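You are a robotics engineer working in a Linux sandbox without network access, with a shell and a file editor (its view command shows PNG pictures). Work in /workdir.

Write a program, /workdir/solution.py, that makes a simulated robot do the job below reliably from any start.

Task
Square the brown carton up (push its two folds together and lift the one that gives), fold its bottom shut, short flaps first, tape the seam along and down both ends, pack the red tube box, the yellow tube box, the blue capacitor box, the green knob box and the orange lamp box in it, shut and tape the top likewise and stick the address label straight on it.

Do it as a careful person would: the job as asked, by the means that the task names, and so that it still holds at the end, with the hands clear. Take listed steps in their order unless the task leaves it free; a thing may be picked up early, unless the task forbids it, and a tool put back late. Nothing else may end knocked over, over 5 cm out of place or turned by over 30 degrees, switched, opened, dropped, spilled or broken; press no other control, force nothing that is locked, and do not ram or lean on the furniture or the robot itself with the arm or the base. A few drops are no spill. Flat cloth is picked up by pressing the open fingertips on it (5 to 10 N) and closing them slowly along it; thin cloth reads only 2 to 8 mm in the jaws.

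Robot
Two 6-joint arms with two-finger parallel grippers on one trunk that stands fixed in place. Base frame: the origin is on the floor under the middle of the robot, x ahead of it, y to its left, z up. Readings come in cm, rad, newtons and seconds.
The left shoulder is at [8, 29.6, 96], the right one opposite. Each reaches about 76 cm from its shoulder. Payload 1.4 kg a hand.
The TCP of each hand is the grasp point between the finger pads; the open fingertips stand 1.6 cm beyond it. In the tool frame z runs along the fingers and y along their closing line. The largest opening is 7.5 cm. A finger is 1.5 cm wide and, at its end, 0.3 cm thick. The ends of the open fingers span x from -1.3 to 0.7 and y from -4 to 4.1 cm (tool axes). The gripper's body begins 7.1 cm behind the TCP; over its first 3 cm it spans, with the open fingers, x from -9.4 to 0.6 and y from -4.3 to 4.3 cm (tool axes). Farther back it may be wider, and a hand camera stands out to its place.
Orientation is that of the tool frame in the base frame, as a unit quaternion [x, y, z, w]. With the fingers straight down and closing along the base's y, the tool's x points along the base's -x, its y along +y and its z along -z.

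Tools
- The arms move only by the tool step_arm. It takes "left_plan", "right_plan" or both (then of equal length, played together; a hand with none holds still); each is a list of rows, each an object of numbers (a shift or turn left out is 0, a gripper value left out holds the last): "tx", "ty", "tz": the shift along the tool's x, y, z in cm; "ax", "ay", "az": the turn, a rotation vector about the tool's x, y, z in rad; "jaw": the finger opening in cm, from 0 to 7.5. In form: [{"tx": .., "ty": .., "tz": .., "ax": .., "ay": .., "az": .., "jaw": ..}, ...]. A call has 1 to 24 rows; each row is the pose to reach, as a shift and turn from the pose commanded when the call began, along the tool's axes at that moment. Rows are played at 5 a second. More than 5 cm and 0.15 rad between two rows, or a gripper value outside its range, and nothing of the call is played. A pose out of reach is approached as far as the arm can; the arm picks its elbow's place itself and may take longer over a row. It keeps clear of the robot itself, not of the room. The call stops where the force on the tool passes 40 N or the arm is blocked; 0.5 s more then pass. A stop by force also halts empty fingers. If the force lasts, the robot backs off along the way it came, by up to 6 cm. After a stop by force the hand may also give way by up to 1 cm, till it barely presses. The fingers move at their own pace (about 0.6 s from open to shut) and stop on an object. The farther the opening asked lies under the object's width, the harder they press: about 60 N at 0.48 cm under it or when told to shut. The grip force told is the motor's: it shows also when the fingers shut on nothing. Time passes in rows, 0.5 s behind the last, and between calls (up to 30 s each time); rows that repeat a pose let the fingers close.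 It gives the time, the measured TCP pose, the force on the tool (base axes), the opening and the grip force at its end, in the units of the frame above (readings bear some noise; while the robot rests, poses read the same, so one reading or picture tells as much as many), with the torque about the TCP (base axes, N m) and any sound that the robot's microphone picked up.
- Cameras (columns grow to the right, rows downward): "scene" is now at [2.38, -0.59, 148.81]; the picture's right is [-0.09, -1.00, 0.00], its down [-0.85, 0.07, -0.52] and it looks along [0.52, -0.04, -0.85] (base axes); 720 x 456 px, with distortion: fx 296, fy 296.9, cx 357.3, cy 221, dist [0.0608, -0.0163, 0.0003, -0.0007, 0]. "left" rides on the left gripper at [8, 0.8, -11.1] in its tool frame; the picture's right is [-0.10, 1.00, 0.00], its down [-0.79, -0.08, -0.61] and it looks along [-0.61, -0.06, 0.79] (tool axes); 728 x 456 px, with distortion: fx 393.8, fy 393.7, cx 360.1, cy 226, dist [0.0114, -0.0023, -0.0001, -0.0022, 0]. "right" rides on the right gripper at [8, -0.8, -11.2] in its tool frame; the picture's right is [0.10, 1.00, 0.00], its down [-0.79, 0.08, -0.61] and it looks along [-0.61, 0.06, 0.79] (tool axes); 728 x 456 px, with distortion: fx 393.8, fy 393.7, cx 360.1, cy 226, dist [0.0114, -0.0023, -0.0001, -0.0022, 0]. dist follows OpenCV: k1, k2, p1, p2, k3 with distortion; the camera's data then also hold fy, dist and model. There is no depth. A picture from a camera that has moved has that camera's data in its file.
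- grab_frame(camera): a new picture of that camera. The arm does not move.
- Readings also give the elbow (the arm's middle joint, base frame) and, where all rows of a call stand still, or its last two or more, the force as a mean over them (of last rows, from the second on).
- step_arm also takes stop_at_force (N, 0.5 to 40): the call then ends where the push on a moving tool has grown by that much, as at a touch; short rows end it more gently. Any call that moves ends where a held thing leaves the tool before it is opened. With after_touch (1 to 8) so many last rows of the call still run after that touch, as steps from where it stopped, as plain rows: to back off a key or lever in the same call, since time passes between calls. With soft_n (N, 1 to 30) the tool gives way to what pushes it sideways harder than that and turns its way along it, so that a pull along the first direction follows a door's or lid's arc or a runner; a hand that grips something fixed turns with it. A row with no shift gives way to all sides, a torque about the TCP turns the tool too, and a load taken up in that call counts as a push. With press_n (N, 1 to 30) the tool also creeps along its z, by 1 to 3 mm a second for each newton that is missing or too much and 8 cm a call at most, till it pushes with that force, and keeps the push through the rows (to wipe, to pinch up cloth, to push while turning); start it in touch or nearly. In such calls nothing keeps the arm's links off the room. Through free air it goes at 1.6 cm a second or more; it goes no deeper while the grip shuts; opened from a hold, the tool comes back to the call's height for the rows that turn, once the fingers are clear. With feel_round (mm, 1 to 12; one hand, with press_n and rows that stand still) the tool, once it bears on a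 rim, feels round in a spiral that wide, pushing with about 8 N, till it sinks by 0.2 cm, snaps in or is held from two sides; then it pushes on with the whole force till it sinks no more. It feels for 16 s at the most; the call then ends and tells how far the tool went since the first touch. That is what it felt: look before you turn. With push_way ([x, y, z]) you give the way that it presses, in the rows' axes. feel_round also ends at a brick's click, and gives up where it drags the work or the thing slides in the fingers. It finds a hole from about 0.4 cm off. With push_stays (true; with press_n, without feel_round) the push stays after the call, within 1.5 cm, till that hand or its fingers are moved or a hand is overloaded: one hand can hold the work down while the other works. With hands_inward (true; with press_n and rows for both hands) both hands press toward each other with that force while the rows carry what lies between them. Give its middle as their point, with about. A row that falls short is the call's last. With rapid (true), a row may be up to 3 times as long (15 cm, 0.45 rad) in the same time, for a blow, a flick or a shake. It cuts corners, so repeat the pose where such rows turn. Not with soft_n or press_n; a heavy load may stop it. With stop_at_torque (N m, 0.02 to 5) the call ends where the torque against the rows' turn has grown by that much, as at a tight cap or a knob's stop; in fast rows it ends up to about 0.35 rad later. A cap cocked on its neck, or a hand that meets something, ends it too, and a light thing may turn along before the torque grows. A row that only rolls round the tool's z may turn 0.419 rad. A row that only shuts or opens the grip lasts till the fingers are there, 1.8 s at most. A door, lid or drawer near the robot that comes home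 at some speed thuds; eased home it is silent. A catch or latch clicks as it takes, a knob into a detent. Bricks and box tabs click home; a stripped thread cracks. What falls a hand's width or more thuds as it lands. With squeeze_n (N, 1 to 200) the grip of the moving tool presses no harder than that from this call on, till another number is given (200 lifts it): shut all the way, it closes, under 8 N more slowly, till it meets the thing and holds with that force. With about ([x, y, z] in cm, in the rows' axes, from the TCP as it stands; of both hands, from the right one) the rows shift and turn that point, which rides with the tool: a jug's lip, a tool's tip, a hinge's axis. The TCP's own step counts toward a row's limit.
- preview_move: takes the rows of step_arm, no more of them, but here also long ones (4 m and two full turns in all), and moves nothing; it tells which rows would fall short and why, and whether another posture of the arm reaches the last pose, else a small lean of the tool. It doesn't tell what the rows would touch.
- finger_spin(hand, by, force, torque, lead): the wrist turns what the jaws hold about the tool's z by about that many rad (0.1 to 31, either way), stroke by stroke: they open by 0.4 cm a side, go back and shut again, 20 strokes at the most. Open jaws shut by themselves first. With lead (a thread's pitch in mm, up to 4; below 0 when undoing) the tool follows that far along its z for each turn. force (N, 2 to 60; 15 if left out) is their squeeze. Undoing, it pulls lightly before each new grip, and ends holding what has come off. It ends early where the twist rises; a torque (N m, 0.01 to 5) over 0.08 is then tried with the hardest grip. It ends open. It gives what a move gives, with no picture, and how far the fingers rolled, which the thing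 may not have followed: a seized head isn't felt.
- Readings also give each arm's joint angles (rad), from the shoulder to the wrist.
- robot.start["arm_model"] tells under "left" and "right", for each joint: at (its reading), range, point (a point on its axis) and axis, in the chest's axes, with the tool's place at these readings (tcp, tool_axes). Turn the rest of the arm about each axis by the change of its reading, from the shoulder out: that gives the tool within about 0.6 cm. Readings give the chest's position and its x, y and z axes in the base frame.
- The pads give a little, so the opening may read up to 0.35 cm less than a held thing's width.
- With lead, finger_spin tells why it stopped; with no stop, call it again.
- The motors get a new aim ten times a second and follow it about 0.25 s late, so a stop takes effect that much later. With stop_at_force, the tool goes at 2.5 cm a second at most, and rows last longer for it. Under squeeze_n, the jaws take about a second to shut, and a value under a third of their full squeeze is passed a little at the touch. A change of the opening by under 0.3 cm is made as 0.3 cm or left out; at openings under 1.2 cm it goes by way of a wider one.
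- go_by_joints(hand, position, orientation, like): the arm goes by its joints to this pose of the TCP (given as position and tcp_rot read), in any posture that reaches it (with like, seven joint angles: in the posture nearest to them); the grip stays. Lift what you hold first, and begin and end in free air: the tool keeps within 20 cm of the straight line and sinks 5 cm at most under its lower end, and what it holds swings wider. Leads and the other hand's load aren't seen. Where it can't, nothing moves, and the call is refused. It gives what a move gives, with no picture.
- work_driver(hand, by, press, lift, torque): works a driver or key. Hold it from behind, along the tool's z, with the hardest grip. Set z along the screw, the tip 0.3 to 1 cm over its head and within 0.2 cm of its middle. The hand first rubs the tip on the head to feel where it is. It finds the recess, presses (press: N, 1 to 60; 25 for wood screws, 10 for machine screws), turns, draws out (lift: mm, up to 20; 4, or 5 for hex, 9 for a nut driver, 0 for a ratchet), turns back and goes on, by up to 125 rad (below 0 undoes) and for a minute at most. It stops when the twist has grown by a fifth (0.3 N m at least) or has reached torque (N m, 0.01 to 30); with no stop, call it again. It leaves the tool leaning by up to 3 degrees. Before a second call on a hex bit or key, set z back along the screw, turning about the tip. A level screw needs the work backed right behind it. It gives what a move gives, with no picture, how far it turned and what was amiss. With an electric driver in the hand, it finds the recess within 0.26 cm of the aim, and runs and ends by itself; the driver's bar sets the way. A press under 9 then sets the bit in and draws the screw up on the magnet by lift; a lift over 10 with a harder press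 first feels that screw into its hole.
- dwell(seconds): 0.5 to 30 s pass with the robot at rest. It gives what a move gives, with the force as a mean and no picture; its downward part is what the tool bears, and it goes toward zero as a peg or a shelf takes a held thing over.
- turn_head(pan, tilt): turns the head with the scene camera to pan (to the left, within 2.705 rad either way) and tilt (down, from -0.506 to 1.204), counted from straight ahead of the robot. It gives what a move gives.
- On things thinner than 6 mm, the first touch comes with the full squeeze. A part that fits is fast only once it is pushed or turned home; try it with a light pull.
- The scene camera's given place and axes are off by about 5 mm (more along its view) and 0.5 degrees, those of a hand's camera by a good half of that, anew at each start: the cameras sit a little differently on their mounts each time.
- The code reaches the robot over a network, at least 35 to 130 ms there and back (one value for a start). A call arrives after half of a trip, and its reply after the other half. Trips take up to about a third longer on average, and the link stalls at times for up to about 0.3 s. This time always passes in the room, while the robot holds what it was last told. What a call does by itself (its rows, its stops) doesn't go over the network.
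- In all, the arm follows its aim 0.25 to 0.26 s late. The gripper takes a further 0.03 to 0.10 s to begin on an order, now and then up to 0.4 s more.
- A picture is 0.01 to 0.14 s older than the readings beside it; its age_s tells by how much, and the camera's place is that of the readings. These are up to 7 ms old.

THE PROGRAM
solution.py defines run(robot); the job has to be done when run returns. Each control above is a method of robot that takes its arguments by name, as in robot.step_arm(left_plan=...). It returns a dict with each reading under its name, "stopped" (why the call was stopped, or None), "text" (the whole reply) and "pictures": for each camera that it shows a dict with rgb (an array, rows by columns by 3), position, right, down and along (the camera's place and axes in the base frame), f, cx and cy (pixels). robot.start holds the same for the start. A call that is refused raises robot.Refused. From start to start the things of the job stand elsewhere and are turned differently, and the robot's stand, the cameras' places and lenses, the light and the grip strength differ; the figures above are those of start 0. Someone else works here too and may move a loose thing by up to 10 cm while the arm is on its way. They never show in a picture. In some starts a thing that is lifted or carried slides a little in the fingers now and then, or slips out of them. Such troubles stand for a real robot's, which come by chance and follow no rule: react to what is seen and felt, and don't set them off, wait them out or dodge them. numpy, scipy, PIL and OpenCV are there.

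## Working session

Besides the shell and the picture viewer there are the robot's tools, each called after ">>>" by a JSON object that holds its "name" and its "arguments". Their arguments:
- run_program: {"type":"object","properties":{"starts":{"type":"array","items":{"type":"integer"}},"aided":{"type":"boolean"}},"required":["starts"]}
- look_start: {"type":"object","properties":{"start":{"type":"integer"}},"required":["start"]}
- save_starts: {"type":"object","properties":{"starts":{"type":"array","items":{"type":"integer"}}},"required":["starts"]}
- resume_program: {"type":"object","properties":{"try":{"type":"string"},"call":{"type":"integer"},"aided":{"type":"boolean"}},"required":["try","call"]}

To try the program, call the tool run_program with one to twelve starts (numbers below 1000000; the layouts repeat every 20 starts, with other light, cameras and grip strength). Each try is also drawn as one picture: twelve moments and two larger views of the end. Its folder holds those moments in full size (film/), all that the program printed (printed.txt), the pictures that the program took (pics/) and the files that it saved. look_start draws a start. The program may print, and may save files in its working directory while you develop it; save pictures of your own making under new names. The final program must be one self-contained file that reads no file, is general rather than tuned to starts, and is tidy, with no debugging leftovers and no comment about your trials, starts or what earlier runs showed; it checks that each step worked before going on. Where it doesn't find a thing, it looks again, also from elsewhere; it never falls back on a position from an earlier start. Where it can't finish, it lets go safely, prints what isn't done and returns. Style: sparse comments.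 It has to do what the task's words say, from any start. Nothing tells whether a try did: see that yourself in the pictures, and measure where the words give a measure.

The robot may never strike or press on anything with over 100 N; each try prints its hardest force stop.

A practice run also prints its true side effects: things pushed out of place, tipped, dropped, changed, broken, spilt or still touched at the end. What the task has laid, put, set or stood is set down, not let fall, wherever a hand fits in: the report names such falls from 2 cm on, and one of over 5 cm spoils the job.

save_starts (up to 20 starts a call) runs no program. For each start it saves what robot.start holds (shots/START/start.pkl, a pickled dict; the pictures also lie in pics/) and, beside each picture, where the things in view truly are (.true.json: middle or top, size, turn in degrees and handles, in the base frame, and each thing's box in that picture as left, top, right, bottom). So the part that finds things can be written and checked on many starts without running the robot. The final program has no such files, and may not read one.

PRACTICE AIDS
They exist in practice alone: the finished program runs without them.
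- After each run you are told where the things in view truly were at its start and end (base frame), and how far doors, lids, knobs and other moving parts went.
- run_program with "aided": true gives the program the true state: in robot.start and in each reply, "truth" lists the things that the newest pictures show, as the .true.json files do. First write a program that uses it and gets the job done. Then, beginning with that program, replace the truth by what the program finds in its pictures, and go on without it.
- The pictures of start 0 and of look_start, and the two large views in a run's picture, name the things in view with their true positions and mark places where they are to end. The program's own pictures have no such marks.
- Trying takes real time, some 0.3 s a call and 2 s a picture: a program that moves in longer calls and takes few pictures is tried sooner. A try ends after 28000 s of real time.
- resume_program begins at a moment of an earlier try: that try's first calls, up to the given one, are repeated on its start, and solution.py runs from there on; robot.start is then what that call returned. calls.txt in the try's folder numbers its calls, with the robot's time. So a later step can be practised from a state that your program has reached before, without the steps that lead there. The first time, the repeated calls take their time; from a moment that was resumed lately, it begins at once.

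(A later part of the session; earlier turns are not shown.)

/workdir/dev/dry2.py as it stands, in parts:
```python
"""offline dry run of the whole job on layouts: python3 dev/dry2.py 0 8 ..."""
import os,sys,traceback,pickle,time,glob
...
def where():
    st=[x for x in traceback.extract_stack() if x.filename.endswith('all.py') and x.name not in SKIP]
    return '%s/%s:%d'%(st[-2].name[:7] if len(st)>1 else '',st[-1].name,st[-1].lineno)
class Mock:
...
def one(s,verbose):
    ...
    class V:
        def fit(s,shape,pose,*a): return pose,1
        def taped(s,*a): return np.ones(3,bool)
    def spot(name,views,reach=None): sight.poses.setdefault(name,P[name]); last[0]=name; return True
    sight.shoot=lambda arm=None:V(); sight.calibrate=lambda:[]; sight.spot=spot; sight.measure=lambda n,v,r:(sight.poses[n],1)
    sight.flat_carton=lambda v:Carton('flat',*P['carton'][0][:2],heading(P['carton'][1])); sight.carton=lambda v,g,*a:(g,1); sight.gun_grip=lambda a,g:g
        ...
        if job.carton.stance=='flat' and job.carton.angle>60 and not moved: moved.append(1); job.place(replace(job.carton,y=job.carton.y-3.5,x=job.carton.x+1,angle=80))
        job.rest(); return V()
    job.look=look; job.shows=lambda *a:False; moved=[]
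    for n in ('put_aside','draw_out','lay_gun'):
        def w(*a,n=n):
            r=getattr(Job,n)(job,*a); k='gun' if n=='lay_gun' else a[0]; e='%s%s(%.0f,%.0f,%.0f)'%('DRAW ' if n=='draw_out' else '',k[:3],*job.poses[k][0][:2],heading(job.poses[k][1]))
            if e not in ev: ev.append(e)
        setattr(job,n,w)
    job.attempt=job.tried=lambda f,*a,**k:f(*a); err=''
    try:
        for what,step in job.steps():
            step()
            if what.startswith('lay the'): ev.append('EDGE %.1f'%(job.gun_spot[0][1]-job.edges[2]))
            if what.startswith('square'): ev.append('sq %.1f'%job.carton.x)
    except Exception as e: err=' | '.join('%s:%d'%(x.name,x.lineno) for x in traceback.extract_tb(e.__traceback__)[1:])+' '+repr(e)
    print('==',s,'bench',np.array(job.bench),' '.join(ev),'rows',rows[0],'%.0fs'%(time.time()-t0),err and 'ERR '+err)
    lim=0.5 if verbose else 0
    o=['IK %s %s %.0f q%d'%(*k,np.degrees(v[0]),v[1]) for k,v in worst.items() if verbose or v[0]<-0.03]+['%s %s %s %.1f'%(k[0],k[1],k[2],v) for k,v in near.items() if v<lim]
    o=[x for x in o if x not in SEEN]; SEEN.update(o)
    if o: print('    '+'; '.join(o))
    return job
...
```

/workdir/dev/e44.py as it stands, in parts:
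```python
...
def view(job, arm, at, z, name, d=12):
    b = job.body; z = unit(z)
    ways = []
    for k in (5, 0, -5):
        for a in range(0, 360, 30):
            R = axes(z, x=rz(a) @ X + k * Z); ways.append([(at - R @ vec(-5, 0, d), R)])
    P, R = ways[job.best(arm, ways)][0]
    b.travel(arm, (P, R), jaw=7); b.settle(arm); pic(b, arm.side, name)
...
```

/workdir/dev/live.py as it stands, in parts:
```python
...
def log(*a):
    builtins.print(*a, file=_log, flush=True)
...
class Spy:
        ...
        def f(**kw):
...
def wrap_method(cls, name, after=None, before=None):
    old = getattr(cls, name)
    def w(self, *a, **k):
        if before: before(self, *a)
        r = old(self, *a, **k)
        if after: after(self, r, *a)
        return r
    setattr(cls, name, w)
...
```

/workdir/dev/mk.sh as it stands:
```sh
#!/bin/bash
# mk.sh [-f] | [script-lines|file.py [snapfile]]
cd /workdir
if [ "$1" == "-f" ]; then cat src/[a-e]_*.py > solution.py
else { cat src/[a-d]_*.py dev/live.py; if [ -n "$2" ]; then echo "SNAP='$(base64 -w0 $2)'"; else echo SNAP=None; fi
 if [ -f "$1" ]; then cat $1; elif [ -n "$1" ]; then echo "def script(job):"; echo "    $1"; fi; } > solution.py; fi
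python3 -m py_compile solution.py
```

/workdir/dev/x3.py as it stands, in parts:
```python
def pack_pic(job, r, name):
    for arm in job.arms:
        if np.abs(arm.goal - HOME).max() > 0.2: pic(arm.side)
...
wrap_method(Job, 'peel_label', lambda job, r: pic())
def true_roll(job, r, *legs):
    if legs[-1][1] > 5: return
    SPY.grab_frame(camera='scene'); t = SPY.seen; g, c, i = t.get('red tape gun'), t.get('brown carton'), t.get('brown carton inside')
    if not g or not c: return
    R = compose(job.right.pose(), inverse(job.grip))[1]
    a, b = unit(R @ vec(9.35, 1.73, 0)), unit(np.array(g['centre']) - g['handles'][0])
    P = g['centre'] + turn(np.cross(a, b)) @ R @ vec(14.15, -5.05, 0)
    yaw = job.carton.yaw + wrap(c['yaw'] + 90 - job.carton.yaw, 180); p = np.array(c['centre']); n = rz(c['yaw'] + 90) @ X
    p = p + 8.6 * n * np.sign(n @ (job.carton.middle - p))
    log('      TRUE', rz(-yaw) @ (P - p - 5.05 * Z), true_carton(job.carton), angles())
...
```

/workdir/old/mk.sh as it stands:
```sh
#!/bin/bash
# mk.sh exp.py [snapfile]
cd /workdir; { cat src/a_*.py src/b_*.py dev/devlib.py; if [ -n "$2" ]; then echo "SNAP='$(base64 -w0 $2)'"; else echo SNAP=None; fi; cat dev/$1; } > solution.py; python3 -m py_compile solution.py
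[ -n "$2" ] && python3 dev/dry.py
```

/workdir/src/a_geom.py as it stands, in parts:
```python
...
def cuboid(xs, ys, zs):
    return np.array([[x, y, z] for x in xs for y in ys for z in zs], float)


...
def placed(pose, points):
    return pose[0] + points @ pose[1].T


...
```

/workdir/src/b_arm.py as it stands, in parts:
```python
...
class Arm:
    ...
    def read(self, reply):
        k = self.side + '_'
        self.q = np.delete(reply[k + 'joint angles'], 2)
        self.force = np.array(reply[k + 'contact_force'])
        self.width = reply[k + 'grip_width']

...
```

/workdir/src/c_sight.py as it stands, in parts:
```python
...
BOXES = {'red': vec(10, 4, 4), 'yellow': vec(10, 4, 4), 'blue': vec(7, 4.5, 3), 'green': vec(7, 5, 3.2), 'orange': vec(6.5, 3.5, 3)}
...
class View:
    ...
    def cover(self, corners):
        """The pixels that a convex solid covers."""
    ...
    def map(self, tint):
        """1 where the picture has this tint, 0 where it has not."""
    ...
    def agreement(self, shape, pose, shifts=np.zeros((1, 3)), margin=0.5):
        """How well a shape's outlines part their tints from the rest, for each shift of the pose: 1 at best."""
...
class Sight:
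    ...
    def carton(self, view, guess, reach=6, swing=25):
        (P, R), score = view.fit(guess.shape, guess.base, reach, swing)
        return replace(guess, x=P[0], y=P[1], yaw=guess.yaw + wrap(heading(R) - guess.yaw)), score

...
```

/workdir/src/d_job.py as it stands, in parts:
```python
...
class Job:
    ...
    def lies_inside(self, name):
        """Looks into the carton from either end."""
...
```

```bash
cd /workdir && cat src/c_sight.py; cat dev/live.py
```

```text
# ---------------------------------------------------------------- things

LONG, SHORT, FLAP = 12.2, 8.6, 8.5
MIDDLE = {'flat': 74.5, 'lying': 82.7, 'inverted': 87.6, 'upright': 79.4}
FOLDS = 11.8, -28.8
BOXES = {'red': vec(10, 4, 4), 'yellow': vec(10, 4, 4), 'blue': vec(7, 4.5, 3), 'green': vec(7, 5, 3.2), 'orange': vec(6.5, 3.5, 3)}
TABLE_HALF = vec(33.2, 52.3)

# What the hand's camera sees of the held gun: the two rims of the roll and two edges of the plate behind it.
RIM = np.array([rz(angle) @ X for angle in np.linspace(120, 240, 16)])
GUN_EDGES = np.array([3.75 * RIM + 2 * Z, 5.33 * RIM + 2 * Z, np.linspace((-7.5, -0.9, -3), (-7.5, 1.1, -3), 16),
                      np.linspace((-7.4, 1.28, -3), (-6.6, 1.28, -3), 16)])
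GUN_NORMALS = np.array([RIM, RIM, [X] * 16, [Y] * 16])


@dataclass(frozen=True)
class Carton:
    """x runs across and y along the seam; flaps counts those that stand up; angle is that of the flat one's corners."""
    stance: str
    x: float
    y: float
    yaw: float
    flaps: int = 0
    angle: float = 2

    @property
    def base(self):
        return vec(self.x, self.y, TABLE), rz(self.yaw)

    @property
    def middle(self):
        return vec(self.x, self.y, MIDDLE[self.stance])

    @property
    def frame(self):
        """At the height of the upper hinges."""
        return self.middle + 5.05 * Z, rz(self.yaw)

    @property
    def seam(self):
        """The frame of the side that is being shut, which faces the robot when the carton lies."""
        return compose((self.middle, rz(self.yaw) @ ry(-90 * (self.stance == 'lying'))), (5.05 * Z, np.eye(3)))

    @property
    def end(self):
        """The frame of the right end, at its upper edge."""
        return compose(self.frame, (-LONG * Y, rx(90)))

    @property
    def shape(self):
        top = self.frame[0][2] - TABLE
        if self.stance == 'flat':
            wall = cuboid([-13.3, 13.3], vec(-1, 1) * (FOLDS[0] + self.angle / 200), [0, 0.5])
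            parts = [np.vstack([wall, wall - 17 * rx(-self.angle) @ Y])]
        elif self.stance == 'lying':
            parts = [cuboid([-13.5 if self.flaps else -5.1, 13.5], [-LONG, LONG], [0, 2 * SHORT])]
        else:
            parts = [cuboid([-SHORT, SHORT], [-LONG, LONG], [0, top + FLAP * (self.flaps == 4)])]
            parts += [cuboid([x], [-LONG, LONG], [top - 1, top + FLAP]) for x in (-SHORT, SHORT) if self.flaps == 2]
        return [('brown', part) for part in parts]

    @property
    def block(self):
        return around(self.base, np.vstack([part for _, part in self.shape]))

    def at(self, point, R):
        return compose(self.frame, tip(point, R))

    def push(self, point, R, force):
        return self.at(point, R), rz(self.yaw) @ force

    def toward(self, other, share):
        x, y, yaw = vec(self.x, self.y, self.yaw) * (1 - share) + vec(other.x, other.y, other.yaw) * share
        return replace(self, x=x, y=y, yaw=yaw)

    def near(self, other, cm, degrees):
        return np.hypot(self.x - other.x, self.y - other.y) < cm and abs(self.yaw - other.yaw) < degrees


# Tinted convex parts, height of the origin, widest turn, and the least agreement that counts as seen.
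THINGS = {
    'card': ([('pale', np.array([[x, y, z] for x, z in ((0, 0), (15.4, 26.6)) for y in (-21.2, 21.2)]))], 0, 40, 0.3),
    'table': ([('pale', cuboid(*zip(-TABLE_HALF, TABLE_HALF), [0]))], 0, 8, 0.2),
    'gun': ([('tape', cylinder(0, 0, 5.25, [-2.3, 2.45])), ('red', cylinder(0, 0, 3.55, [2.45])),
             ('red', cuboid([-19, -5.8], [-3.85, -1.75], [-1.3, 1.3]))], 2.9, 180, 0.33),
    'label': ([('bright', cuboid([-5.7, 5.7], [-3.8, 3.8], [0]))], 7.5, 90, 0.45),
    'carton': (Carton('flat', 0, 0, 0).shape, 0, 180, 0.4),
    'paper': ([('brown', cylinder(0, 0, 6.2, [0, 30]))], 0, 0, 0.15),
    **{name: ([(name, cuboid(*zip(-size / 2, size / 2)))], size[2] / 2, 90, 0.35) for name, size in BOXES.items()}}


# ---------------------------------------------------------------- sight

CALIBRATION_POSES = np.array([[0.15, -0.38, 2.71, -0.28, 1.71, -1.86], [0.73, -0.15, 1.56, 1.25, 2.34, -1.25],
                              [0.35, -0.1, 1.6, 1.35, 1.57, 0.2], [-0.38, -0.57, 2.45, 0.78, 0.35, 1.18],
                              [-0.05, 0.26, 1.39, 1.02, 0.67, 1.64], [-0.45, -0.7, 2.21, 1.26, 0.35, 1.28]])
HANGING = vec(0.2, 0.2, 1.65, 1.29, 1.57, 0.2)
TINTS = {'red': (8, 25, 0.45), 'orange': (54, 12, 0.6), 'yellow': (80, 12, 0.65), 'green': (144, 35, 0.35),
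         'blue': (243, 45, 0.28), 'brown': (55, 60, 0.22), 'tape': (55, 60, 0.53)}
PLATFORM, RAIL = cuboid([-10, 17.7], [-43.5, 43.5], [82, 86.3]), cuboid([-9.4, 0.6], [-5.3, 5.3], [-6, -10])
JAW = np.vstack([cuboid([-0.9, 0.5], [0, 0.5], [1.75]), cuboid([-8.7, 0.6], [0, 2.4], [-5.5, -7])])


def soft(x):
    return np.clip(0.5 + x / 2, 0, 1)


def white_of(rgb):
    colours = cv2.blur(rgb, (5, 5)).reshape(-1, 3)
    low, high = np.percentile(colours.min(1), [88, 96])
    return np.median(colours[(colours.min(1) >= low) & (colours.min(1) <= high)], 0)


class Camera:
    def __init__(self, name, arm=None):
        self.name, self.arm = name, arm
        self.skew, self.white = np.zeros(6), None


class View:
    """A picture, whose camera's place follows the calibration."""

    def __init__(self, picture, camera):
        self.rgb, self.camera, self.arm = picture['rgb'], camera, camera.arm
        self.lens = np.array([[picture['f'], 0, picture['cx']], [0, picture['fy'], picture['cy']], [0, 0, 1]])
        self.dist = np.array(picture['dist'], float)
        U, _, V = np.linalg.svd(np.column_stack([picture['right'], picture['down'], picture['along']]))
        self.mount, self.play = (np.array(picture['position']), U @ V), np.zeros(6)
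        if self.arm:
            self.q = self.arm.q
            self.mount = compose(inverse(self.arm.chain(self.q)[:2]), self.mount)
        self.clear, self.maps = np.ones(self.rgb.shape[:2], np.uint8), {}
        self.settle()

    def settle(self):
        self.pose = compose(self.mount, (self.camera.skew[:3], turn(self.camera.skew[3:])))
        if self.arm:
            self.pose = compose(self.arm.pose(self.q + self.play), self.pose)

    def rays(self, pixels):
        """Unit rays in the camera's own axes."""
        flat = cv2.undistortPoints(np.reshape(pixels, (-1, 1, 2)).astype(float), self.lens, self.dist)[:, 0]
        rays = np.c_[flat, np.ones(len(flat))]
        return rays / np.linalg.norm(rays, axis=1, keepdims=True)

    def pixels(self, points):
        x, y, z = np.moveaxis((points - self.pose[0]) @ self.pose[1], -1, 0)
        x, y = np.clip(x / np.maximum(z, 0.1), -5, 5), np.clip(y / np.maximum(z, 0.1), -5, 5)
        k1, k2, p1, p2, k3 = self.dist
        r = np.minimum(x * x + y * y, 2.5)
        gain = 1 + r * (k1 + r * (k2 + r * k3))
        u, v = x * gain + 2 * p1 * x * y + p2 * (r + 2 * x * x), y * gain + 2 * p2 * x * y + p1 * (r + 2 * y * y)
        return np.stack([u, v], -1) * self.lens.diagonal()[:2] + self.lens[:2, 2]

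    def cover(self, corners):
        """The pixels that a convex solid covers."""
        mask = np.zeros(self.clear.shape, np.uint8)
        between = np.linspace(corners, corners[:, None], 7).reshape(-1, 3)
        ahead = between[(between - self.pose[0]) @ self.pose[1][:, 2] > 1]
        if len(ahead):
            cv2.fillConvexPoly(mask, cv2.convexHull(self.pixels(ahead).round().astype(np.int32)), 1)
        return mask

    def without(self, *solids, within=None):
        """The same view, blind to these solids and to all outside another."""
        view = copy.copy(self)
        view.clear = self.clear * (1 if within is None else self.cover(within))
        for corners in solids:
            view.clear *= 1 - self.cover(corners)
        return view

    def map(self, tint):
        """1 where the picture has this tint, 0 where it has not."""
        if tint not in self.maps:
            rgb = cv2.GaussianBlur(self.rgb.astype(np.float32), (0, 0), 0.7)
            r, g, b = np.moveaxis(np.log((rgb + 4) / (self.camera.white + 4)), -1, 0)
            strength, hue = np.hypot(r - g, g - b), np.degrees(np.arctan2(g - b, r - g))
            if tint == 'pale':
                share = soft((0.25 - strength) / 0.1) * soft((g + 1.1) / 0.2)
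            elif tint == 'bright':
                share = soft((b + 0.4) / 0.4)
            elif tint == 'warm':
                share = r - g
            elif tint == 'ochre':
                share = (r - b) / 2
            elif tint == 'lit':
                share = soft(g / 2)
            else:
                middle, width, least = TINTS[tint]
                share = soft((strength / least - 1) / 0.4) * soft((1 - np.abs(wrap(hue - middle)) / width) / 0.3)
            self.maps[tint] = share
        return self.maps[tint]

    def sample(self, tint, pixels):
        """The tint's share at these pixels, and whether they are in sight."""
        where = np.moveaxis(pixels[..., ::-1], -1, 0)
        return map_coordinates(self.map(tint), where, order=1), map_coordinates(self.clear, where, order=0)

    def outline(self, corners, count=48):
        """Points round a convex solid's silhouette, their outward normals in the picture, and its polygon."""
        pixels = self.pixels(corners).astype(np.float32)
        ring = cv2.convexHull(pixels, returnPoints=False)[:, 0]
        ring = np.r_[ring, ring[0]]
        sides, spans = np.diff(pixels[ring], axis=0), np.diff(corners[ring], axis=0)
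        way = np.r_[0, np.linalg.norm(spans, axis=1).cumsum()]
        place = np.interp((np.arange(count) + 0.5) / count * way[-1], way, np.arange(len(ring)))
        k = np.minimum(place.astype(int), len(spans) - 1)
        normals = sides[k, ::-1] * vec(1, -1) / (np.linalg.norm(sides[k], axis=1, keepdims=True) + 1e-6)
        return corners[ring[k]] + (place - k)[:, None] * spans[k], normals, pixels[ring]

    def agreement(self, shape, pose, shifts=np.zeros((1, 3)), margin=0.5):
        """How well a shape's outlines part their tints from the rest, for each shift of the pose: 1 at best."""
        outlines, contrasts = [(tint, *self.outline(placed(pose, corners))) for tint, corners in shape], []
        for tint, points, normals, own in outlines:
            across = normals * max(1.2, margin * self.lens[0, 0] / np.linalg.norm(points.mean(0) - self.pose[0]))
            free = np.ones(len(points), bool)
            for polygon in (polygon for same, _, _, polygon in outlines if same == tint and polygon is not own):
                free &= [cv2.pointPolygonTest(polygon, pixel, False) < 0 for pixel in (self.pixels(points) + across).tolist()]
            pixels = self.pixels(points[free] + shifts[:, None])
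            (inner, outer), seen = self.sample(tint, np.array([pixels - across[free], pixels + across[free]]))
            contrasts.append((inner - outer) * seen.min(0))
        return np.hstack(contrasts).mean(1)

    def fit(self, shape, pose, reach, swing, step=1.2):
        """Shifts a pose in its xy plane by up to reach and turns it by up to swing; gives the best and its agreement."""
        radius = max(np.linalg.norm(corners[:, :2], axis=1).max() for _, corners in shape)
        while step > 0.04:
            line = np.linspace(-reach, reach, 2 * int(np.ceil(reach / step)) + 1)
            shifts = cuboid(line, line, [0]) @ pose[1].T
            turns = np.linspace(-swing, swing, 2 * int(np.ceil(np.radians(swing) * radius / step)) + 1)
            scores = np.array([self.agreement(shape, (pose[0], pose[1] @ rz(a)), shifts, 0.8 * step) for a in turns])
            k, n = np.unravel_index(scores.argmax(), scores.shape)
            pose = pose[0] + shifts[n], pose[1] @ rz(turns[k])
            reach, swing, step = 1.2 * step, min(swing, np.degrees(1.2 * step / radius)), 0.4 * step
        return pose, self.agreement(shape, pose)[0]

    def taped(self, frame, ys):
        """For places along a frame's y, whether tape shows to both sides of it."""
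        points = placed(frame, cuboid([-0.9, 0.9, -4.5, 4.5], ys, [0.2])).reshape(2, 2, -1, 3)
        tape, bare = self.sample('warm', self.pixels(points))[0]
        return tape.min(0) > bare.mean(0) + 0.03

    def features(self):
        grey = cv2.cvtColor(self.rgb, cv2.COLOR_RGB2GRAY)
        keys, marks = cv2.SIFT_create(1500, contrastThreshold=0.015, enable_precise_upscale=True).detectAndCompute(grey, None)
        return self.rays([k.pt for k in keys]), np.sqrt(marks / marks.sum(1, keepdims=True))


def match(views):
    """Rays that two views have in common: the views' numbers and the rays in each."""
    found, rows = [view.features() for view in views], []
    for i, (rays, marks) in enumerate(found):
        for j, (other_rays, other_marks) in enumerate(found[:i]):
            likeness = marks @ other_marks.T
            second, first = np.sqrt(np.maximum(2 - 2 * np.sort(likeness, 1)[:, -2:].T, 0))
            best = likeness.argmax(1)
            good = np.flatnonzero((first < 0.75 * second) & (likeness.argmax(0)[best] == np.arange(len(best))))
            rows += [np.r_[i, j, rays[k], other_rays[best[k]]] for k in good if np.linalg.norm(rays[k] - other_rays[best[k]]) > 0.03]
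    rows = np.array(rows)
    return rows[:, 0].astype(int), rows[:, 1].astype(int), rows[:, 2:5], rows[:, 5:]


def adjust(views, cameras):
    """Finds the joints' offsets and the cameras' skews at which matching rays meet; gives the points where they do."""
    i, j, a, b = match(views)
    unknowns = [(view.play, np.radians([0.1, 0.1, 0.1, 0.22, 0.22, 0.22])) for view in views if view.arm]
    for camera in cameras:
        unknowns.append((camera.skew, np.repeat([0.3, 0.006], 3) * (0.6 if camera.arm else 1)))
        if camera.arm:
            unknowns += [(camera.arm.offset, np.radians([0.3, 0.3, 0.3, 3, 3, 3])), (camera.arm.bias, np.full(3, 0.25))]

    def rays(w):
        for values, spread in unknowns:
            values[:], w = w[:len(values)] * spread, w[len(values):]
        for arm in (camera.arm for camera in cameras if camera.arm):
            arm.bias += arm.chain(HANGING)[0] - arm.chain(HANGING + arm.offset)[0]
        for view in views:
            view.settle()
        places, frames = map(np.array, zip(*(view.pose for view in views)))
        return places[i], places[j] - places[i], np.einsum('nij,nj->ni', frames[i], a), np.einsum('nij,nj->ni', frames[j], b)

    def misses(w):
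        _, base, u, v = rays(w)
        m, n = np.cross(base, u), np.cross(base, v)
        return (m * v).sum(1) / np.sqrt((m * m + n * n).sum(1))
    w, pair = np.zeros(sum(len(values) for values, _ in unknowns)), i * len(views) + j
    for scale in (0.05, 0.03, 0.02, 0.01, 0.005, 0.003, 0.002, 0.0015):
        miss = misses(w)
        slopes = np.column_stack([(misses(w + 1e-3 * e) - miss) / 1e-3 for e in np.eye(len(w))])
        for _ in range(4):
            miss = misses(w)
            weight = 1 / (1 + (miss / scale) ** 2) ** 2
            weight = weight / (1 + np.bincount(pair, weight)[pair] / 30) / min(scale, 0.005) ** 2
            w = w - np.linalg.solve(slopes.T * weight @ slopes + np.eye(len(w)), slopes.T * weight @ miss + w)
    met = np.abs(misses(w)) < 0.002
    place, base, u, v = rays(w)
    normal = np.cross(u, v)
    square = (normal * normal).sum(1)
    return (place + u * ((np.cross(base, v) * normal).sum(1) / square)[:, None])[met & (square > 0.06)]


class Sight:
    def __init__(self, body):
        self.body = body
        self.cameras = {None: Camera('scene'), **{arm: Camera(arm.side, arm) for arm in body.arms}}
        self.poses, self.shapes = {}, {name: thing[0] for name, thing in THINGS.items()}

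    def shoot(self, arm=None):
        """A new view from a hand, or from the head, blind to the robot's own parts."""
        body, camera = self.body, self.cameras[arm]
        view = View(body.robot.grab_frame(camera=camera.name)['pictures'][camera.name], camera)
        if arm:
            fingers = [(JAW + Y * arm.width / 2) * vec(1, s, 1) for s in (-1, 1)]
            return view.without(PLATFORM, *(placed(arm.pose(), part) for part in (RAIL, *fingers)))
        for other in body.arms:
            for centre, radius in zip(*other.balls(other.q)):
                depth = (centre - view.pose[0]) @ view.pose[1][:, 2]
                if depth > 5:
                    cv2.circle(view.clear, view.pixels(centre).astype(int).tolist(), int(1.2 * radius * view.lens[0, 0] / depth), 0, -1)
        return view.without(PLATFORM)

    def sweep(self):
        """Views from the head, then from the hands on all sides."""
        body = self.body
        yield self.shoot()
        for arm in (arm for arm in body.arms if not arm.busy):
            for q in CALIBRATION_POSES:
                if body.gauge(arm)(q) > 0:
                    body.travel(arm, q, jaw=0)
                    yield self.shoot(arm)
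            body.travel(arm, HOME)

    def calibrate(self):
        """Learns how the joints and cameras really stand; gives the views taken for it."""
        views = list(self.sweep())
        for camera in self.cameras.values():
            camera.white = np.median([white_of(view.rgb) for view in views if view.camera is camera], 0)
        adjust(views, self.cameras.values())
        return views

    def measure(self, name, view, reach=None):
        """A thing's pose and its agreement: within reach of where it was, or else anywhere on the table."""
        shape, level, swing, _ = THINGS[name]
        table = self.poses.get('table')
        view = view.without(*(placed(pose, corners) for other, pose in self.poses.items()
                              if other not in (name, 'table', *BOXES) for _, corners in self.shapes[other]),
                            within=table and placed(table, cuboid(*zip(-TABLE_HALF - 3, TABLE_HALF + 3), [0, 9])))
        if reach:
            pose, step = self.poses[name], 1.2
        else:
            eye, along = view.pose[0], view.pose[1][:, 2]
            ahead = eye + along * (eye[2] - TABLE) / max(-along[2], 0.6)
            pose, reach, step = (vec(*ahead[:2], TABLE + level), rz(0)), 54, 1.4 if name in BOXES else 2
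        if name == 'gun':
            pose, reach, step = view.fit(shape[:2], pose, reach, 0)[0], 1.2, 1.2
        return view.fit(shape, pose, reach, swing, step)

    def spot(self, name, views, reach=None):
        """Notes a thing's pose from the first view that shows it; tells whether one did."""
        for view in views:
            pose, score = self.measure(name, view, reach)
            if score > THINGS[name][3]:
                self.poses[name] = pose
                return True
        return False

    def flat_carton(self, views):
        """Tells the carton's ends apart by the slots between its flaps."""
        poses = [self.poses['carton'], compose(self.poses['carton'], (sum(FOLDS) * Y, rz(180)))]
        lines = cuboid(np.r_[-12:-6, 7:13], np.arange(-6, -4, 0.2), [1.1]).reshape(12, -1, 3)
        light, seen = views[0].sample('lit', views[0].pixels(np.array([placed(pose, lines) for pose in poses])))
        P, R = poses[((light * seen).sum(1) / (seen.sum(1) + 1e-6)).min(1).argmin()]
        return Carton('flat', P[0], P[1], heading(R))

    def carton(self, view, guess, reach=6, swing=25):
        (P, R), score = view.fit(guess.shape, guess.base, reach, swing)
        return replace(guess, x=P[0], y=P[1], yaw=guess.yaw + wrap(heading(R) - guess.yaw)), score

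    def in_carton(self, name, view, carton):
        """Whether a view from above shows a box's colour in the open carton."""
        rim, room = (placed(carton.base, cuboid([-8, 8], [-11.6, 11.6], zs)) for zs in ([19], [1, 8]))
        return (view.map(name) * view.clear * view.cover(rim) * view.cover(room) > 0.9).sum() > 600

    def gun_grip(self, arm, grip):
        """The grip as it is now: the gun can slide and pitch between the pads."""
        view, pivot = self.shoot(arm), compose(arm.pose(), (0 * Z, grip[1].T))
        rng, mean, spread = np.random.default_rng(0), np.zeros(4), np.diag([0.7, 0.3, 1, 0.1]) ** 2
        for margin in np.geomspace(0.35, 0.05, 9):
            tries = rng.multivariate_normal(mean, spread, 1500)
            sides = GUN_EDGES - grip[0] + np.multiply.outer([-margin, margin], GUN_NORMALS)
            points = np.einsum('nij,sekj->sneki', turn(tries[:, 3:] * Y), sides) + tries[:, None, None, :3]
            pixels = view.pixels(placed(pivot, points))
            light, warmth = (4 * np.diff(view.sample(tint, pixels)[0], axis=0)[0].mean(-1) for tint in ('lit', 'ochre'))
            contrast = np.c_[light[:, 0], np.hypot(light, warmth)[:, 1:]]
            best = np.argsort(np.minimum(contrast, 0.5 + 0.2 * contrast).sum(1))[-60:]
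            mean, spread = tries[best].mean(0), 1.5 * np.cov(tries[best].T)
        if contrast[best].mean(0).min() < 0.1 or mean[3] < -0.1:
            return grip
        back = turn(-mean[3] * Y)
        return grip[0] - back @ (mean[:3] * vec(1, 0, 1)), back @ grip[1]


# ---- dev harness
import pickle, builtins, base64, traceback, io, time, sys
np.set_printoptions(precision=1, suppress=True, linewidth=170)
_log = open('log.txt', 'w')
def log(*a):
    builtins.print(*a, file=_log, flush=True)
def print(*a):
    log('#%d PRINT' % SPY.n, *a); builtins.print(*a)
NAMES = {'gun': 'red tape gun', 'label': 'address label', 'red': 'red tube box', 'yellow': 'yellow tube box', 'blue': 'blue capacitor box', 'green': 'green knob box', 'orange': 'orange lamp box', 'carton': 'brown carton'}
SKIP = ('drive', 'track', 'glide', 'move', 'shift', 'travel', '<listcomp>', '<dictcomp>', '<genexpr>', '<lambda>', 'press', 'jaws', 'f', 'w', 'attempt', 'where', 'run', 'settle', 'wait')
def where():
    st = [x for x in traceback.extract_stack() if x.name in globals().get('KNOWN', ()) and x.name not in SKIP]
    return '/'.join(x.name for x in st[-3:]) + ':%d' % st[-1].lineno if st else ''
KNOWN = set(dir(Job)) | set(dir(Body)) | set(dir(Sight))
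_calls = open('where.txt', 'w')
class Spy:
    def __init__(s, robot, n=0):
        s.r, s.n, s.start, s.Refused = robot, n, robot.start, robot.Refused
        s.truth = {}; s.seen = {}; s.last = robot.start; s.eat(robot.start); s.body = None; s.heard = ''
    def eat(s, r):
        t = r.get('truth')
        if t:
            t = t['things'] if isinstance(t, dict) else t
            s.seen = {x['name']: x for x in t}; s.truth.update(s.seen)
    def __getattr__(s, k):
        if k.startswith('__'): raise AttributeError(k)
        def f(**kw):
            r = getattr(s.r, k)(**kw); s.n += 1; s.eat(r); w = where(); r0 = r
            if 'time_s' in r: s.last = r
            if r.get('stopped'): log('#%d STOP' % s.n, w, r['stopped'], '|', np.array(r['left_contact_force']), np.array(r['right_contact_force']))
            h = ' '.join(l for l in r.get('text', '').split('\n') if l.startswith('heard'))
            if h and 'roll' not in w: log('#%d' % s.n, w, h[:100])
            b = s.body
            if b:
                o = ''
                for a in b.arms:
                    a.read(s.last); P1, R1 = a.target
                    o += ' %s %s e%s f%s w%.2f' % (a.side[0].upper(), a.tip, a.tip - P1 - TIP * R1[:, 2], a.force.round(), a.width)
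                builtins.print(s.n, '%.0f' % s.last['time_s'], w, o, file=_calls, flush=True)
                if k == 'grab_frame':
                    p = r['pictures'][kw['camera']]
                    pickle.dump((p, r.get('truth'), {a.side: (a.q, (a.offset, a.bias), a.width) for a in b.arms}, state(False)), open('p%03d_%s.pkl' % (s.n, kw['camera']), 'wb'))
            return r
        return f
class P_(pickle.Pickler):
    def persistent_id(s, o):
        if isinstance(o, Spy): return 'spy'
        if isinstance(o, type) and globals().get(o.__name__) is o and o.__module__ == Job.__module__: return o.__name__
class U_(pickle.Unpickler):
    def persistent_load(s, k): return SPY if k == 'spy' else globals()[k]
def state(_=None):
    f = io.BytesIO(); P_(f, 2).dump(JOB); return f.getvalue()
def angles():
    return ' '.join('%s=%.0f' % (''.join(w[0] for w in n.split()[2:]), x['now']) for n, x in sorted(SPY.seen.items()) if 'now' in x and 'carton' in n)
def true_carton(g):
    t = SPY.seen; c = t.get('brown carton'); i = t.get('brown carton inside')
    if not c: return ''
    yaw = g.yaw + wrap(c['yaw'] + 90 - g.yaw, 180); p = np.array(c['centre'])
    if g.stance == 'lying':
        a = t.get('brown carton left wall', t.get('brown carton back wall'))
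        if a: yaw = g.yaw + wrap(np.degrees(np.arctan2(a['axis'][1], a['axis'][0])) - g.yaw, 180)
    elif g.stance != 'flat':
        n = rz(c['yaw'] + 90) @ X; p = np.array(i['top']) if i else p + 8.6 * n * np.sign(n @ (g.middle - p))
    return 'err %s z %.1f tilt %s' % (vec(g.x - p[0], g.y - p[1], g.yaw - yaw), p[2], c['tilt'])
def wrap_method(cls, name, after=None, before=None):
    old = getattr(cls, name)
    def w(self, *a, **k):
        if before: before(self, *a)
        r = old(self, *a, **k)
        if after: after(self, r, *a)
        return r
    setattr(cls, name, w)
def on_carton(s, r, view, g, *a):
    if g.stance == 'flat' and g.angle > 2 and r[1] < 0.66: return
    c = r[0]; log('#%d   carton' % SPY.n, c.stance, c.flaps if c.stance != 'flat' else c.angle, vec(c.x, c.y, c.yaw), 'moved', vec(c.x - g.x, c.y - g.y, c.yaw - g.yaw), '%.2f' % r[1], true_carton(c), angles())
def on_measure(s, r, name, view, reach=None):
    t = SPY.seen.get(NAMES.get(name)) or SPY.truth.get(NAMES.get(name)); (P, R), sc = r; e = ''
    if t and name != 'carton':
        yaw = t['yaw'] + (0 if name == 'gun' else 90); T = np.array(t['centre']) + (rz(yaw) @ vec(3.8, 1.05, 0) if name == 'gun' else 0)
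        e = np.r_[P - T, wrap(heading(R) - yaw, 360 if name == 'gun' else 180)]
    if view.arm or not reach and (sc < THINGS[name][3] + 0.1 or len(e) and np.abs(e[:3]).max() > 1):
        log('#%d   %s' % (SPY.n, name), view.camera.name, np.r_[P[:2], heading(R)], '%.2f' % sc, 'err', e, 'tilt', t and t.get('tilt'))
def on_grip(s, r, arm, grip):
    g, sc = r, float(r is not grip); t = SPY.seen.get('red tape gun'); e = ''
    if t:
        P, Q = compose(arm.pose(), inverse(g)); e = 'err %s %s' % (Q.T @ (P + Q @ vec(-3.8, -1.05, 0) - t['centre']), Q.T @ (np.array(t['handles'][0]) - P))
    log('#%d   grip' % SPY.n, g[0], 'turn', np.degrees(rotvec(g[1] @ grip[1].T)), '%.2f' % sc, e, 'w %.2f' % arm.width)
wrap_method(Sight, 'carton', on_carton); wrap_method(Sight, 'measure', on_measure); wrap_method(Sight, 'gun_grip', on_grip)
def on_roll(job, r, *legs):
    P = placed(inverse(job.carton.frame), compose(compose(job.right.pose(), inverse(job.grip)), (ROLLER, DOWN))[0]) - 0.2 * Z
    log('#%d   roller' % SPY.n, P, 'aim', np.array(legs[-1][:2]), 'f', (job.right.force @ rz(job.carton.yaw)).round(), job.body.heard.replace("heard: ", " "), "w %.2f" % job.right.width)
wrap_method(Job, 'roll', on_roll)
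def marker(name):
    def before(job, *a):
        log('#%d t=%.0f %s' % (SPY.n, SPY.last['time_s'], name), *[x if isinstance(x, str) else np.round(x, 1) for x in a if isinstance(x, (str, int, float))])
        if name in SNAPS: pickle.dump((SPY.n, SPY.truth, state()), open('snap_%03d_%s.pkl' % (SPY.n, name), 'wb'))
    wrap_method(Job, name, before=before)
SNAPS = 'park_gun square_up turn_bottom_up seal shut strip turn_round stand_upright pack pack_box return_gun stick_label'.split()
for _n in SNAPS + 'push_folds put_aside draw_out stroke slide spin tumble bend_short_flaps recover search'.split():
    if hasattr(Job, _n): marker(_n)
def pic(cam='scene'):
    SPY.grab_frame(camera=cam); log('#%d pic' % SPY.n, cam, angles())
def run(robot):
    global SPY, JOB
    SPY = Spy(robot); t0 = time.time()
    if SNAP:
        SPY.n, truth, st = pickle.loads(base64.b64decode(SNAP)); SPY.truth = {**truth, **SPY.truth}; JOB = U_(io.BytesIO(st)).load()
    else:
        body = Body(SPY); JOB = Job(body, Sight(body))
    SPY.body = JOB.body
    try:
        script(JOB)
        print('Done.')
    except (Failed, robot.Refused) as trouble:
        print('Stopped:', trouble); log(' | '.join('%s:%d' % (x.name, x.lineno) for x in traceback.extract_tb(trouble.__traceback__) if x.name not in SKIP))
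        pic()
        if GIVE_UP: JOB.give_up()
    except Exception:
        log(traceback.format_exc()); builtins.print('EXC')
    log('END #%d t=%.0f real %.0f' % (SPY.n, SPY.last['time_s'], time.time() - t0))
GIVE_UP = False
def script(job, first=0, last=99):
    for what, step in job.steps()[first:last]: step()
whole = script
def diag(tag, cam='scene'):
    b = JOB.body; SPY.grab_frame(camera=cam); o = ''
    for a in b.arms:
        P1, R1 = a.target; o += ' %s e%s f%s' % (a.side[0].upper(), a.tip - P1 - TIP * R1[:, 2], a.force.round())
    log('#%d' % SPY.n, tag, o, true_carton(JOB.carton), angles())
```

```bash
cd /workdir && python3 - <<'E'
s=open('dev/dry2.py').read()
s=s.replace("        def taped(s,*a): return np.ones(3,bool)\n","        def taped(s,*a): return np.ones(3,bool)\n        def agreement(s,*a): return np.zeros(1)\n")
s=s.replace("job.attempt=job.tried=lambda f,*a,**k:f(*a); err=''","job.attempt=job.tried=lambda f,*a,**k:(f(*a),True)[1]; err=''")
s=s.replace("            if what.startswith('square'): ev.append('sq %.1f'%job.carton.x)\n","            if what.startswith('square'): ev.append('sq %.1f'%job.carton.x)\n            if what.startswith('pack'): ev.append(' '.join('%s[%.0f %.1f %.1f]'%(n[0],b[0],b[1],b[3]) for n,b in job.berths.items()))\n            if what.startswith('stick'): ev.append('lab y %.1f'%job.carton.y)\n")
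open('dev/dry2.py','w').write(s)
E
(python3 dev/dry2.py 0 1 2 3 4 5 6 7 8 9 > tmp/dryA.txt 2>&1 &) ; python3 dev/dry2.py 10 11 12 13 14 15 16 17 18 19 > tmp/dryB.txt 2>&1; sleep 20; cat tmp/dryA.txt tmp/dryB.txt
```

```text
== 0 bench [41.  0.] gun(56,-42,55) EDGE 12.5 yel(49,44,0) ora(36,-51,0) gre(34,44,90) red(60,39,45) DRAW blu(62,11,17) blu(56,27,0) sq 39.0 r[-3 -5.1 4.0] y[3 -3.1 4.0] b[-3 -6.5 7.0] g[3 -6.5 7.2] o[-3 5.1 3.0] gun(57,-42,10) lab y -3.0 rows 7347 19s 
== 1 bench [41.  0.] gun(49,-49,55) EDGE 10.5 yel(25,38,90) gre(31,27,45) blu(32,39,90) red(43,39,0) sq 39.0 r[-3 -5.1 4.0] y[3 -5.1 4.0] b[-3 -6.5 7.0] g[3 -5.1 7.2] o[-3 2.2 7.0] gun(47,-47,10) lab y -13.0 rows 7241 18s 
    set_dow/release:1359 l yellow -0.3; pick/reach_for:1018 l wall -0.0; pack_bo/pick:1343 r platform -0.0
== 2 bench [41.  0.] gun(56,-42,55) EDGE 17.5 gre(56,38,90) yel(60,28,0) blu(62,20,0) red(34,38,90) sq 39.0 r[-3 -5.1 4.0] y[3 -5.1 4.0] b[-3 -5.1 7.0] g[3 -5.1 7.2] o[-3 6.4 3.0] gun(57,-47,10) lab y -3.0 rows 7057 17s 
    set_dow/release:1359 l table -3.0
== 3 bench [41.  0.] gun(59,-36,55) EDGE 13.5 gre(34,48,90) blu(43,48,90) ora(36,-46,0) red(54,48,0) sq 39.0 r[-3 -1.5 4.0] y[3 -1.5 4.0] b[-3 -5.1 7.0] g[3 -5.1 7.2] o[-3 5.1 7.0] gun(57,-37,10) lab y -3.0 rows 7007 16s 
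    pack_bo/pick:1343 l table -0.6
== 4 bench [41.  0.] gun(55,-44,55) EDGE 10.5 red(25,42,90) gre(31,32,90) blu(34,44,90) yel(31,21,0) sq 39.0 r[-3 -5.1 4.0] y[3 -1.5 4.0] b[-3 -6.5 7.0] g[3 -2.1 7.2] o[-3 5.1 3.0] gun(47,-42,10) lab y -11.0 rows 7221 18s 
    stand_u/tumble:1258 l yellow -0.4; stand_u/tumble:1259 l yellow -0.4
== 5 bench [41.  0.] gun(49,-49,55) EDGE 10.5 ora(30,-56,0) yel(30,38,90) gre(30,26,90) red(56,28,0) blu(56,38,0) sq 39.0 r[-3 -6.1 4.0] y[3 -5.1 4.0] b[-3 -6.5 7.0] g[3 -2.1 7.2] o[-3 5.1 3.0] gun(52,-47,10) lab y -13.0 rows 7313 18s 
== 6 bench [41.  0.] gun(56,-42,55) EDGE 7.5 yel(30,45,90) ora(28,-45,-90) blu(38,48,90) red(48,46,90) sq 39.0 r[-3 -5.1 4.0] y[3 -5.1 4.0] b[-3 -5.1 7.0] g[3 -5.1 7.2] o[-3 5.1 3.0] gun(52,-37,10) lab y -3.0 rows 7144 17s 
== 7 bench [40.  0.] gun(49,-49,55) EDGE 10.5 gre(30,36,90) ora(30,-56,0) yel(54,32,90) red(43,39,0) blu(31,27,45) sq 39.0 r[-3 -5.1 4.0] y[3 -6.1 4.0] b[-3 -4.9 7.0] g[3 -5.1 7.2] o[-3 5.1 3.0] gun(52,-47,10) lab y -9.0 rows 7401 20s 
    put_asi/pick:1341 l wall -0.0
== 8 bench [34.  0.] gun(46,-52,55) EDGE 7.5 gre(25,39,90) DRAW red(27,22,-74) red(24,24,-90) yel(38,39,45) blu(31,22,-90) ora(22,-56,0) sq 33.5 r[-3 -3.5 4.0] y[3 -6.1 4.0] b[-3 -3.7 7.0] g[3 -6.5 7.2] o[-3 5.9 3.0] gun(37,-47,10) lab y -7.0 rows 7455 24s 
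    park_gu/lay_gun:1619 r card -0.4; park_gu/lay_gun:1621 r card -0.5; put_asi/set_down:1395 l wall -0.2; set_dow/release:1359 l wall -0.0; set_dow/release:1359 l red -0.2; square_/push_folds:1142 l blue -0.8; square_/push_folds:1143 l blue -1.6; square_/push_folds:1147 l blue -1.6; square_/push_folds:1148 l blue -1.6; seal/shut:1547 l paper 0 -0.3; strip/take_gun:1598 r card -0.4; strip/lay_gun:1619 r card -0.4; strip/lay_gun:1621 r card -0.5; stand_u/tumble:1258 l blue -1.1; stand_u/tumble:1259 l blue -1.1; pick/reach_for:1018 l platform -0.6; return_/take_gun:1598 r card -0.4
== 9 bench [41.  0.] gun(56,-42,55) EDGE 12.5 ora(36,-51,0) red(48,44,0) gre(34,44,90) yel(61,44,0) blu(58,34,0) sq 39.0 r[-3 -1.5 4.0] y[3 -5.1 4.0] b[-3 -5.1 7.0] g[3 -6.5 7.2] o[3 5.1 3.0] gun(57,-42,10) lab y -3.0 rows 7040 17s 
== 10 bench [41.  0.] gun(56,-42,55) EDGE 12.5 ora(36,-51,0) yel(49,44,0) red(61,44,0) sq 39.0 r[-3 -5.1 4.0] y[3 -3.1 4.0] b[-3 -5.1 7.0] g[3 -6.5 7.2] o[-3 5.1 3.0] gun(57,-42,10) lab y -3.0 rows 6950 15s 
== 11 bench [41.  0.] gun(56,-42,55) EDGE 7.5 yel(34,46,90) ora(36,-46,0) blu(43,48,90) red(54,48,0) sq 39.0 r[-3 -1.5 4.0] y[3 -5.1 4.0] b[-3 -5.1 7.0] g[3 -6.5 7.2] o[3 5.1 3.0] gun(57,-37,10) lab y -3.0 rows 7078 16s 
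    pack_bo/pick:1343 l table -0.6
== 12 bench [41.  0.] gun(49,-49,55) EDGE 10.5 ora(30,-56,0) gre(30,38,90) yel(55,24,90) red(30,24,-90) blu(56,38,0) sq 39.0 r[-3 -1.5 4.0] y[3 -1.5 4.0] b[-3 -6.5 7.0] g[3 -5.1 7.2] o[-3 5.1 7.0] gun(52,-47,10) lab y -11.0 rows 7355 18s 
    put_asi/set_down:1396 l label -0.1
== 13 bench [41.  0.] gun(56,-42,55) EDGE 12.5 yel(49,44,0) gre(25,32,90) red(34,27,90) sq 39.0 r[-3 -3.1 4.0] y[3 -3.1 4.0] b[-3 -5.1 7.0] g[3 -3.5 7.2] o[-3 5.9 3.0] gun(47,-42,10) lab y -3.0 rows 6973 17s 
    stand_u/tumble:1258 l red -0.4; stand_u/tumble:1259 l red -0.4
== 14 bench [41.  0.] gun(49,-49,55) EDGE 10.5 ora(30,-56,0) gre(30,38,90) yel(31,27,45) red(54,28,90) DRAW blu(50,14,89) blu(55,39,0) sq 39.0 r[-3 -5.1 4.0] y[3 -5.1 4.0] b[-3 -5.1 7.0] g[3 -5.1 7.2] o[-3 5.1 3.0] gun(52,-47,10) lab y -11.0 rows 7465 20s 
    set_dow/release:1359 l wall -0.2
== 15 bench [37. -5.] gun(46,-51,55) EDGE 8.5 ora(22,-56,0) gre(25,38,90) red(37,38,0) blu(31,-52,-90) yel(25,26,90) sq 33.5 r[-3 -5.1 4.0] y[3 -1.5 4.0] b[-3 6.5 3.0] g[-3 -5.1 7.2] o[-3 5.1 6.0] gun(42,-47,10) lab y -17.0 rows 7055 19s 
    IK l turn_bo/tumble:1256 -9 q4; IK l turn_bo/tumble:1258 -8 q6; IK l turn_bo/tumble:1259 -8 q6; IK r turn_bo/tumble:1259 -3 q4; IK r stand_u/tumble:1255 -2 q4; IK l stand_u/tumble:1256 -8 q6; IK l stand_u/tumble:1258 -8 q6; IK l stand_u/tumble:1259 -3 q4
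== 16 bench [41.  0.] gun(59,-36,55) EDGE 13.5 yel(37,46,0) blu(48,44,-90) ora(24,-45,-90) red(25,30,90) gre(26,42,-90) sq 39.0 r[-3 -3.5 4.0] y[3 -5.1 4.0] b[-3 -3.5 7.0] g[3 -5.1 7.2] o[3 4.3 3.0] gun(47,-37,10) lab y -3.0 rows 7147 19s 
    pick/reach_for:1029 l label -0.6; pick/reach_for:1018 r platform -0.7
== 17 bench [41.  0.] gun(49,-49,55) EDGE 10.5 ora(34,-51,-90) yel(56,38,90) red(34,38,90) DRAW blu(60,1,-144) blu(58,-36,-45) gre(56,26,-90) sq 39.0 r[-3 -5.1 4.0] y[3 -5.1 4.0] b[-3 6.5 3.0] g[-3 -2.1 7.2] o[3 5.1 3.0] gun(57,-47,10) lab y -11.0 rows 7631 19s 
    set_dow/release:1359 r roller -0.0; put_asi/pick:1343 l table -0.6
== 18 bench [41.  0.] gun(56,-42,55) EDGE 12.5 ora(36,-51,0) yel(52,44,0) gre(34,44,90) red(60,36,0) DRAW blu(56,6,-88) blu(58,27,0) sq 39.0 r[-3 -5.1 4.0] y[3 -5.1 4.0] b[-3 -6.5 7.0] g[3 -6.5 7.2] o[-3 5.1 3.0] gun(57,-42,10) lab y -3.0 rows 7274 19s 
    put_asi/pick:1341 l wall -0.3
== 19 bench [41.  0.] gun(59,-36,55) EDGE 13.5 gre(34,48,90) ora(36,-46,0) yel(43,46,90) red(54,48,0) blu(56,39,90) sq 39.0 r[-3 -5.5 4.0] y[3 -5.1 4.0] b[-3 -5.1 7.0] g[3 -5.1 7.2] o[-3 5.1 3.0] gun(57,-37,10) lab y -3.0 rows 7146 17s 
```

```bash
cd /workdir && python3 - <<'E'
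s=open('dev/x3.py').read()
a=s.index('def pack_pic'); b=s.index('def true_roll')
s=s[:a]+'''def counts(s, r, name, view, carton):
    rim, room = (placed(carton.base, cuboid([-8, 8], [-11.6, 11.6], zs)) for zs in ([19], [1, 8]))
    log('#%d   inside' % SPY.n, name, view.camera.name, [int((view.map(n) * view.clear * view.cover(rim) * view.cover(room) > 0.9).sum()) for n in BOXES])
wrap_method(Sight, 'in_carton', counts)
wrap_method(Job, 'pack_box', lambda job, r, name: job.lies_inside(name))
def reach_lines(body, r, reply):
    for l in reply['text'].splitlines():
        if 'out of reach' in l or 'would meet' in l: log('#%d REACH' % SPY.n, where(), l[:150])
wrap_method(Body, 'note', reach_lines)
'''+s[b:]
open('dev/x3.py','w').write(s)
E
cat dev/lg.sh; dev/mk.sh dev/x3.py
```

```text
#!/bin/bash
cd /workdir; for d in $(ls -d runs/$(ls runs | tail -1 | cut -c1-3)_*); do echo "== $d"; sed -e 's/  */ /g' -e 's/\[ /[/g' -e 's/ \]/]/g' $d/log.txt | cut -c1-220; done
```

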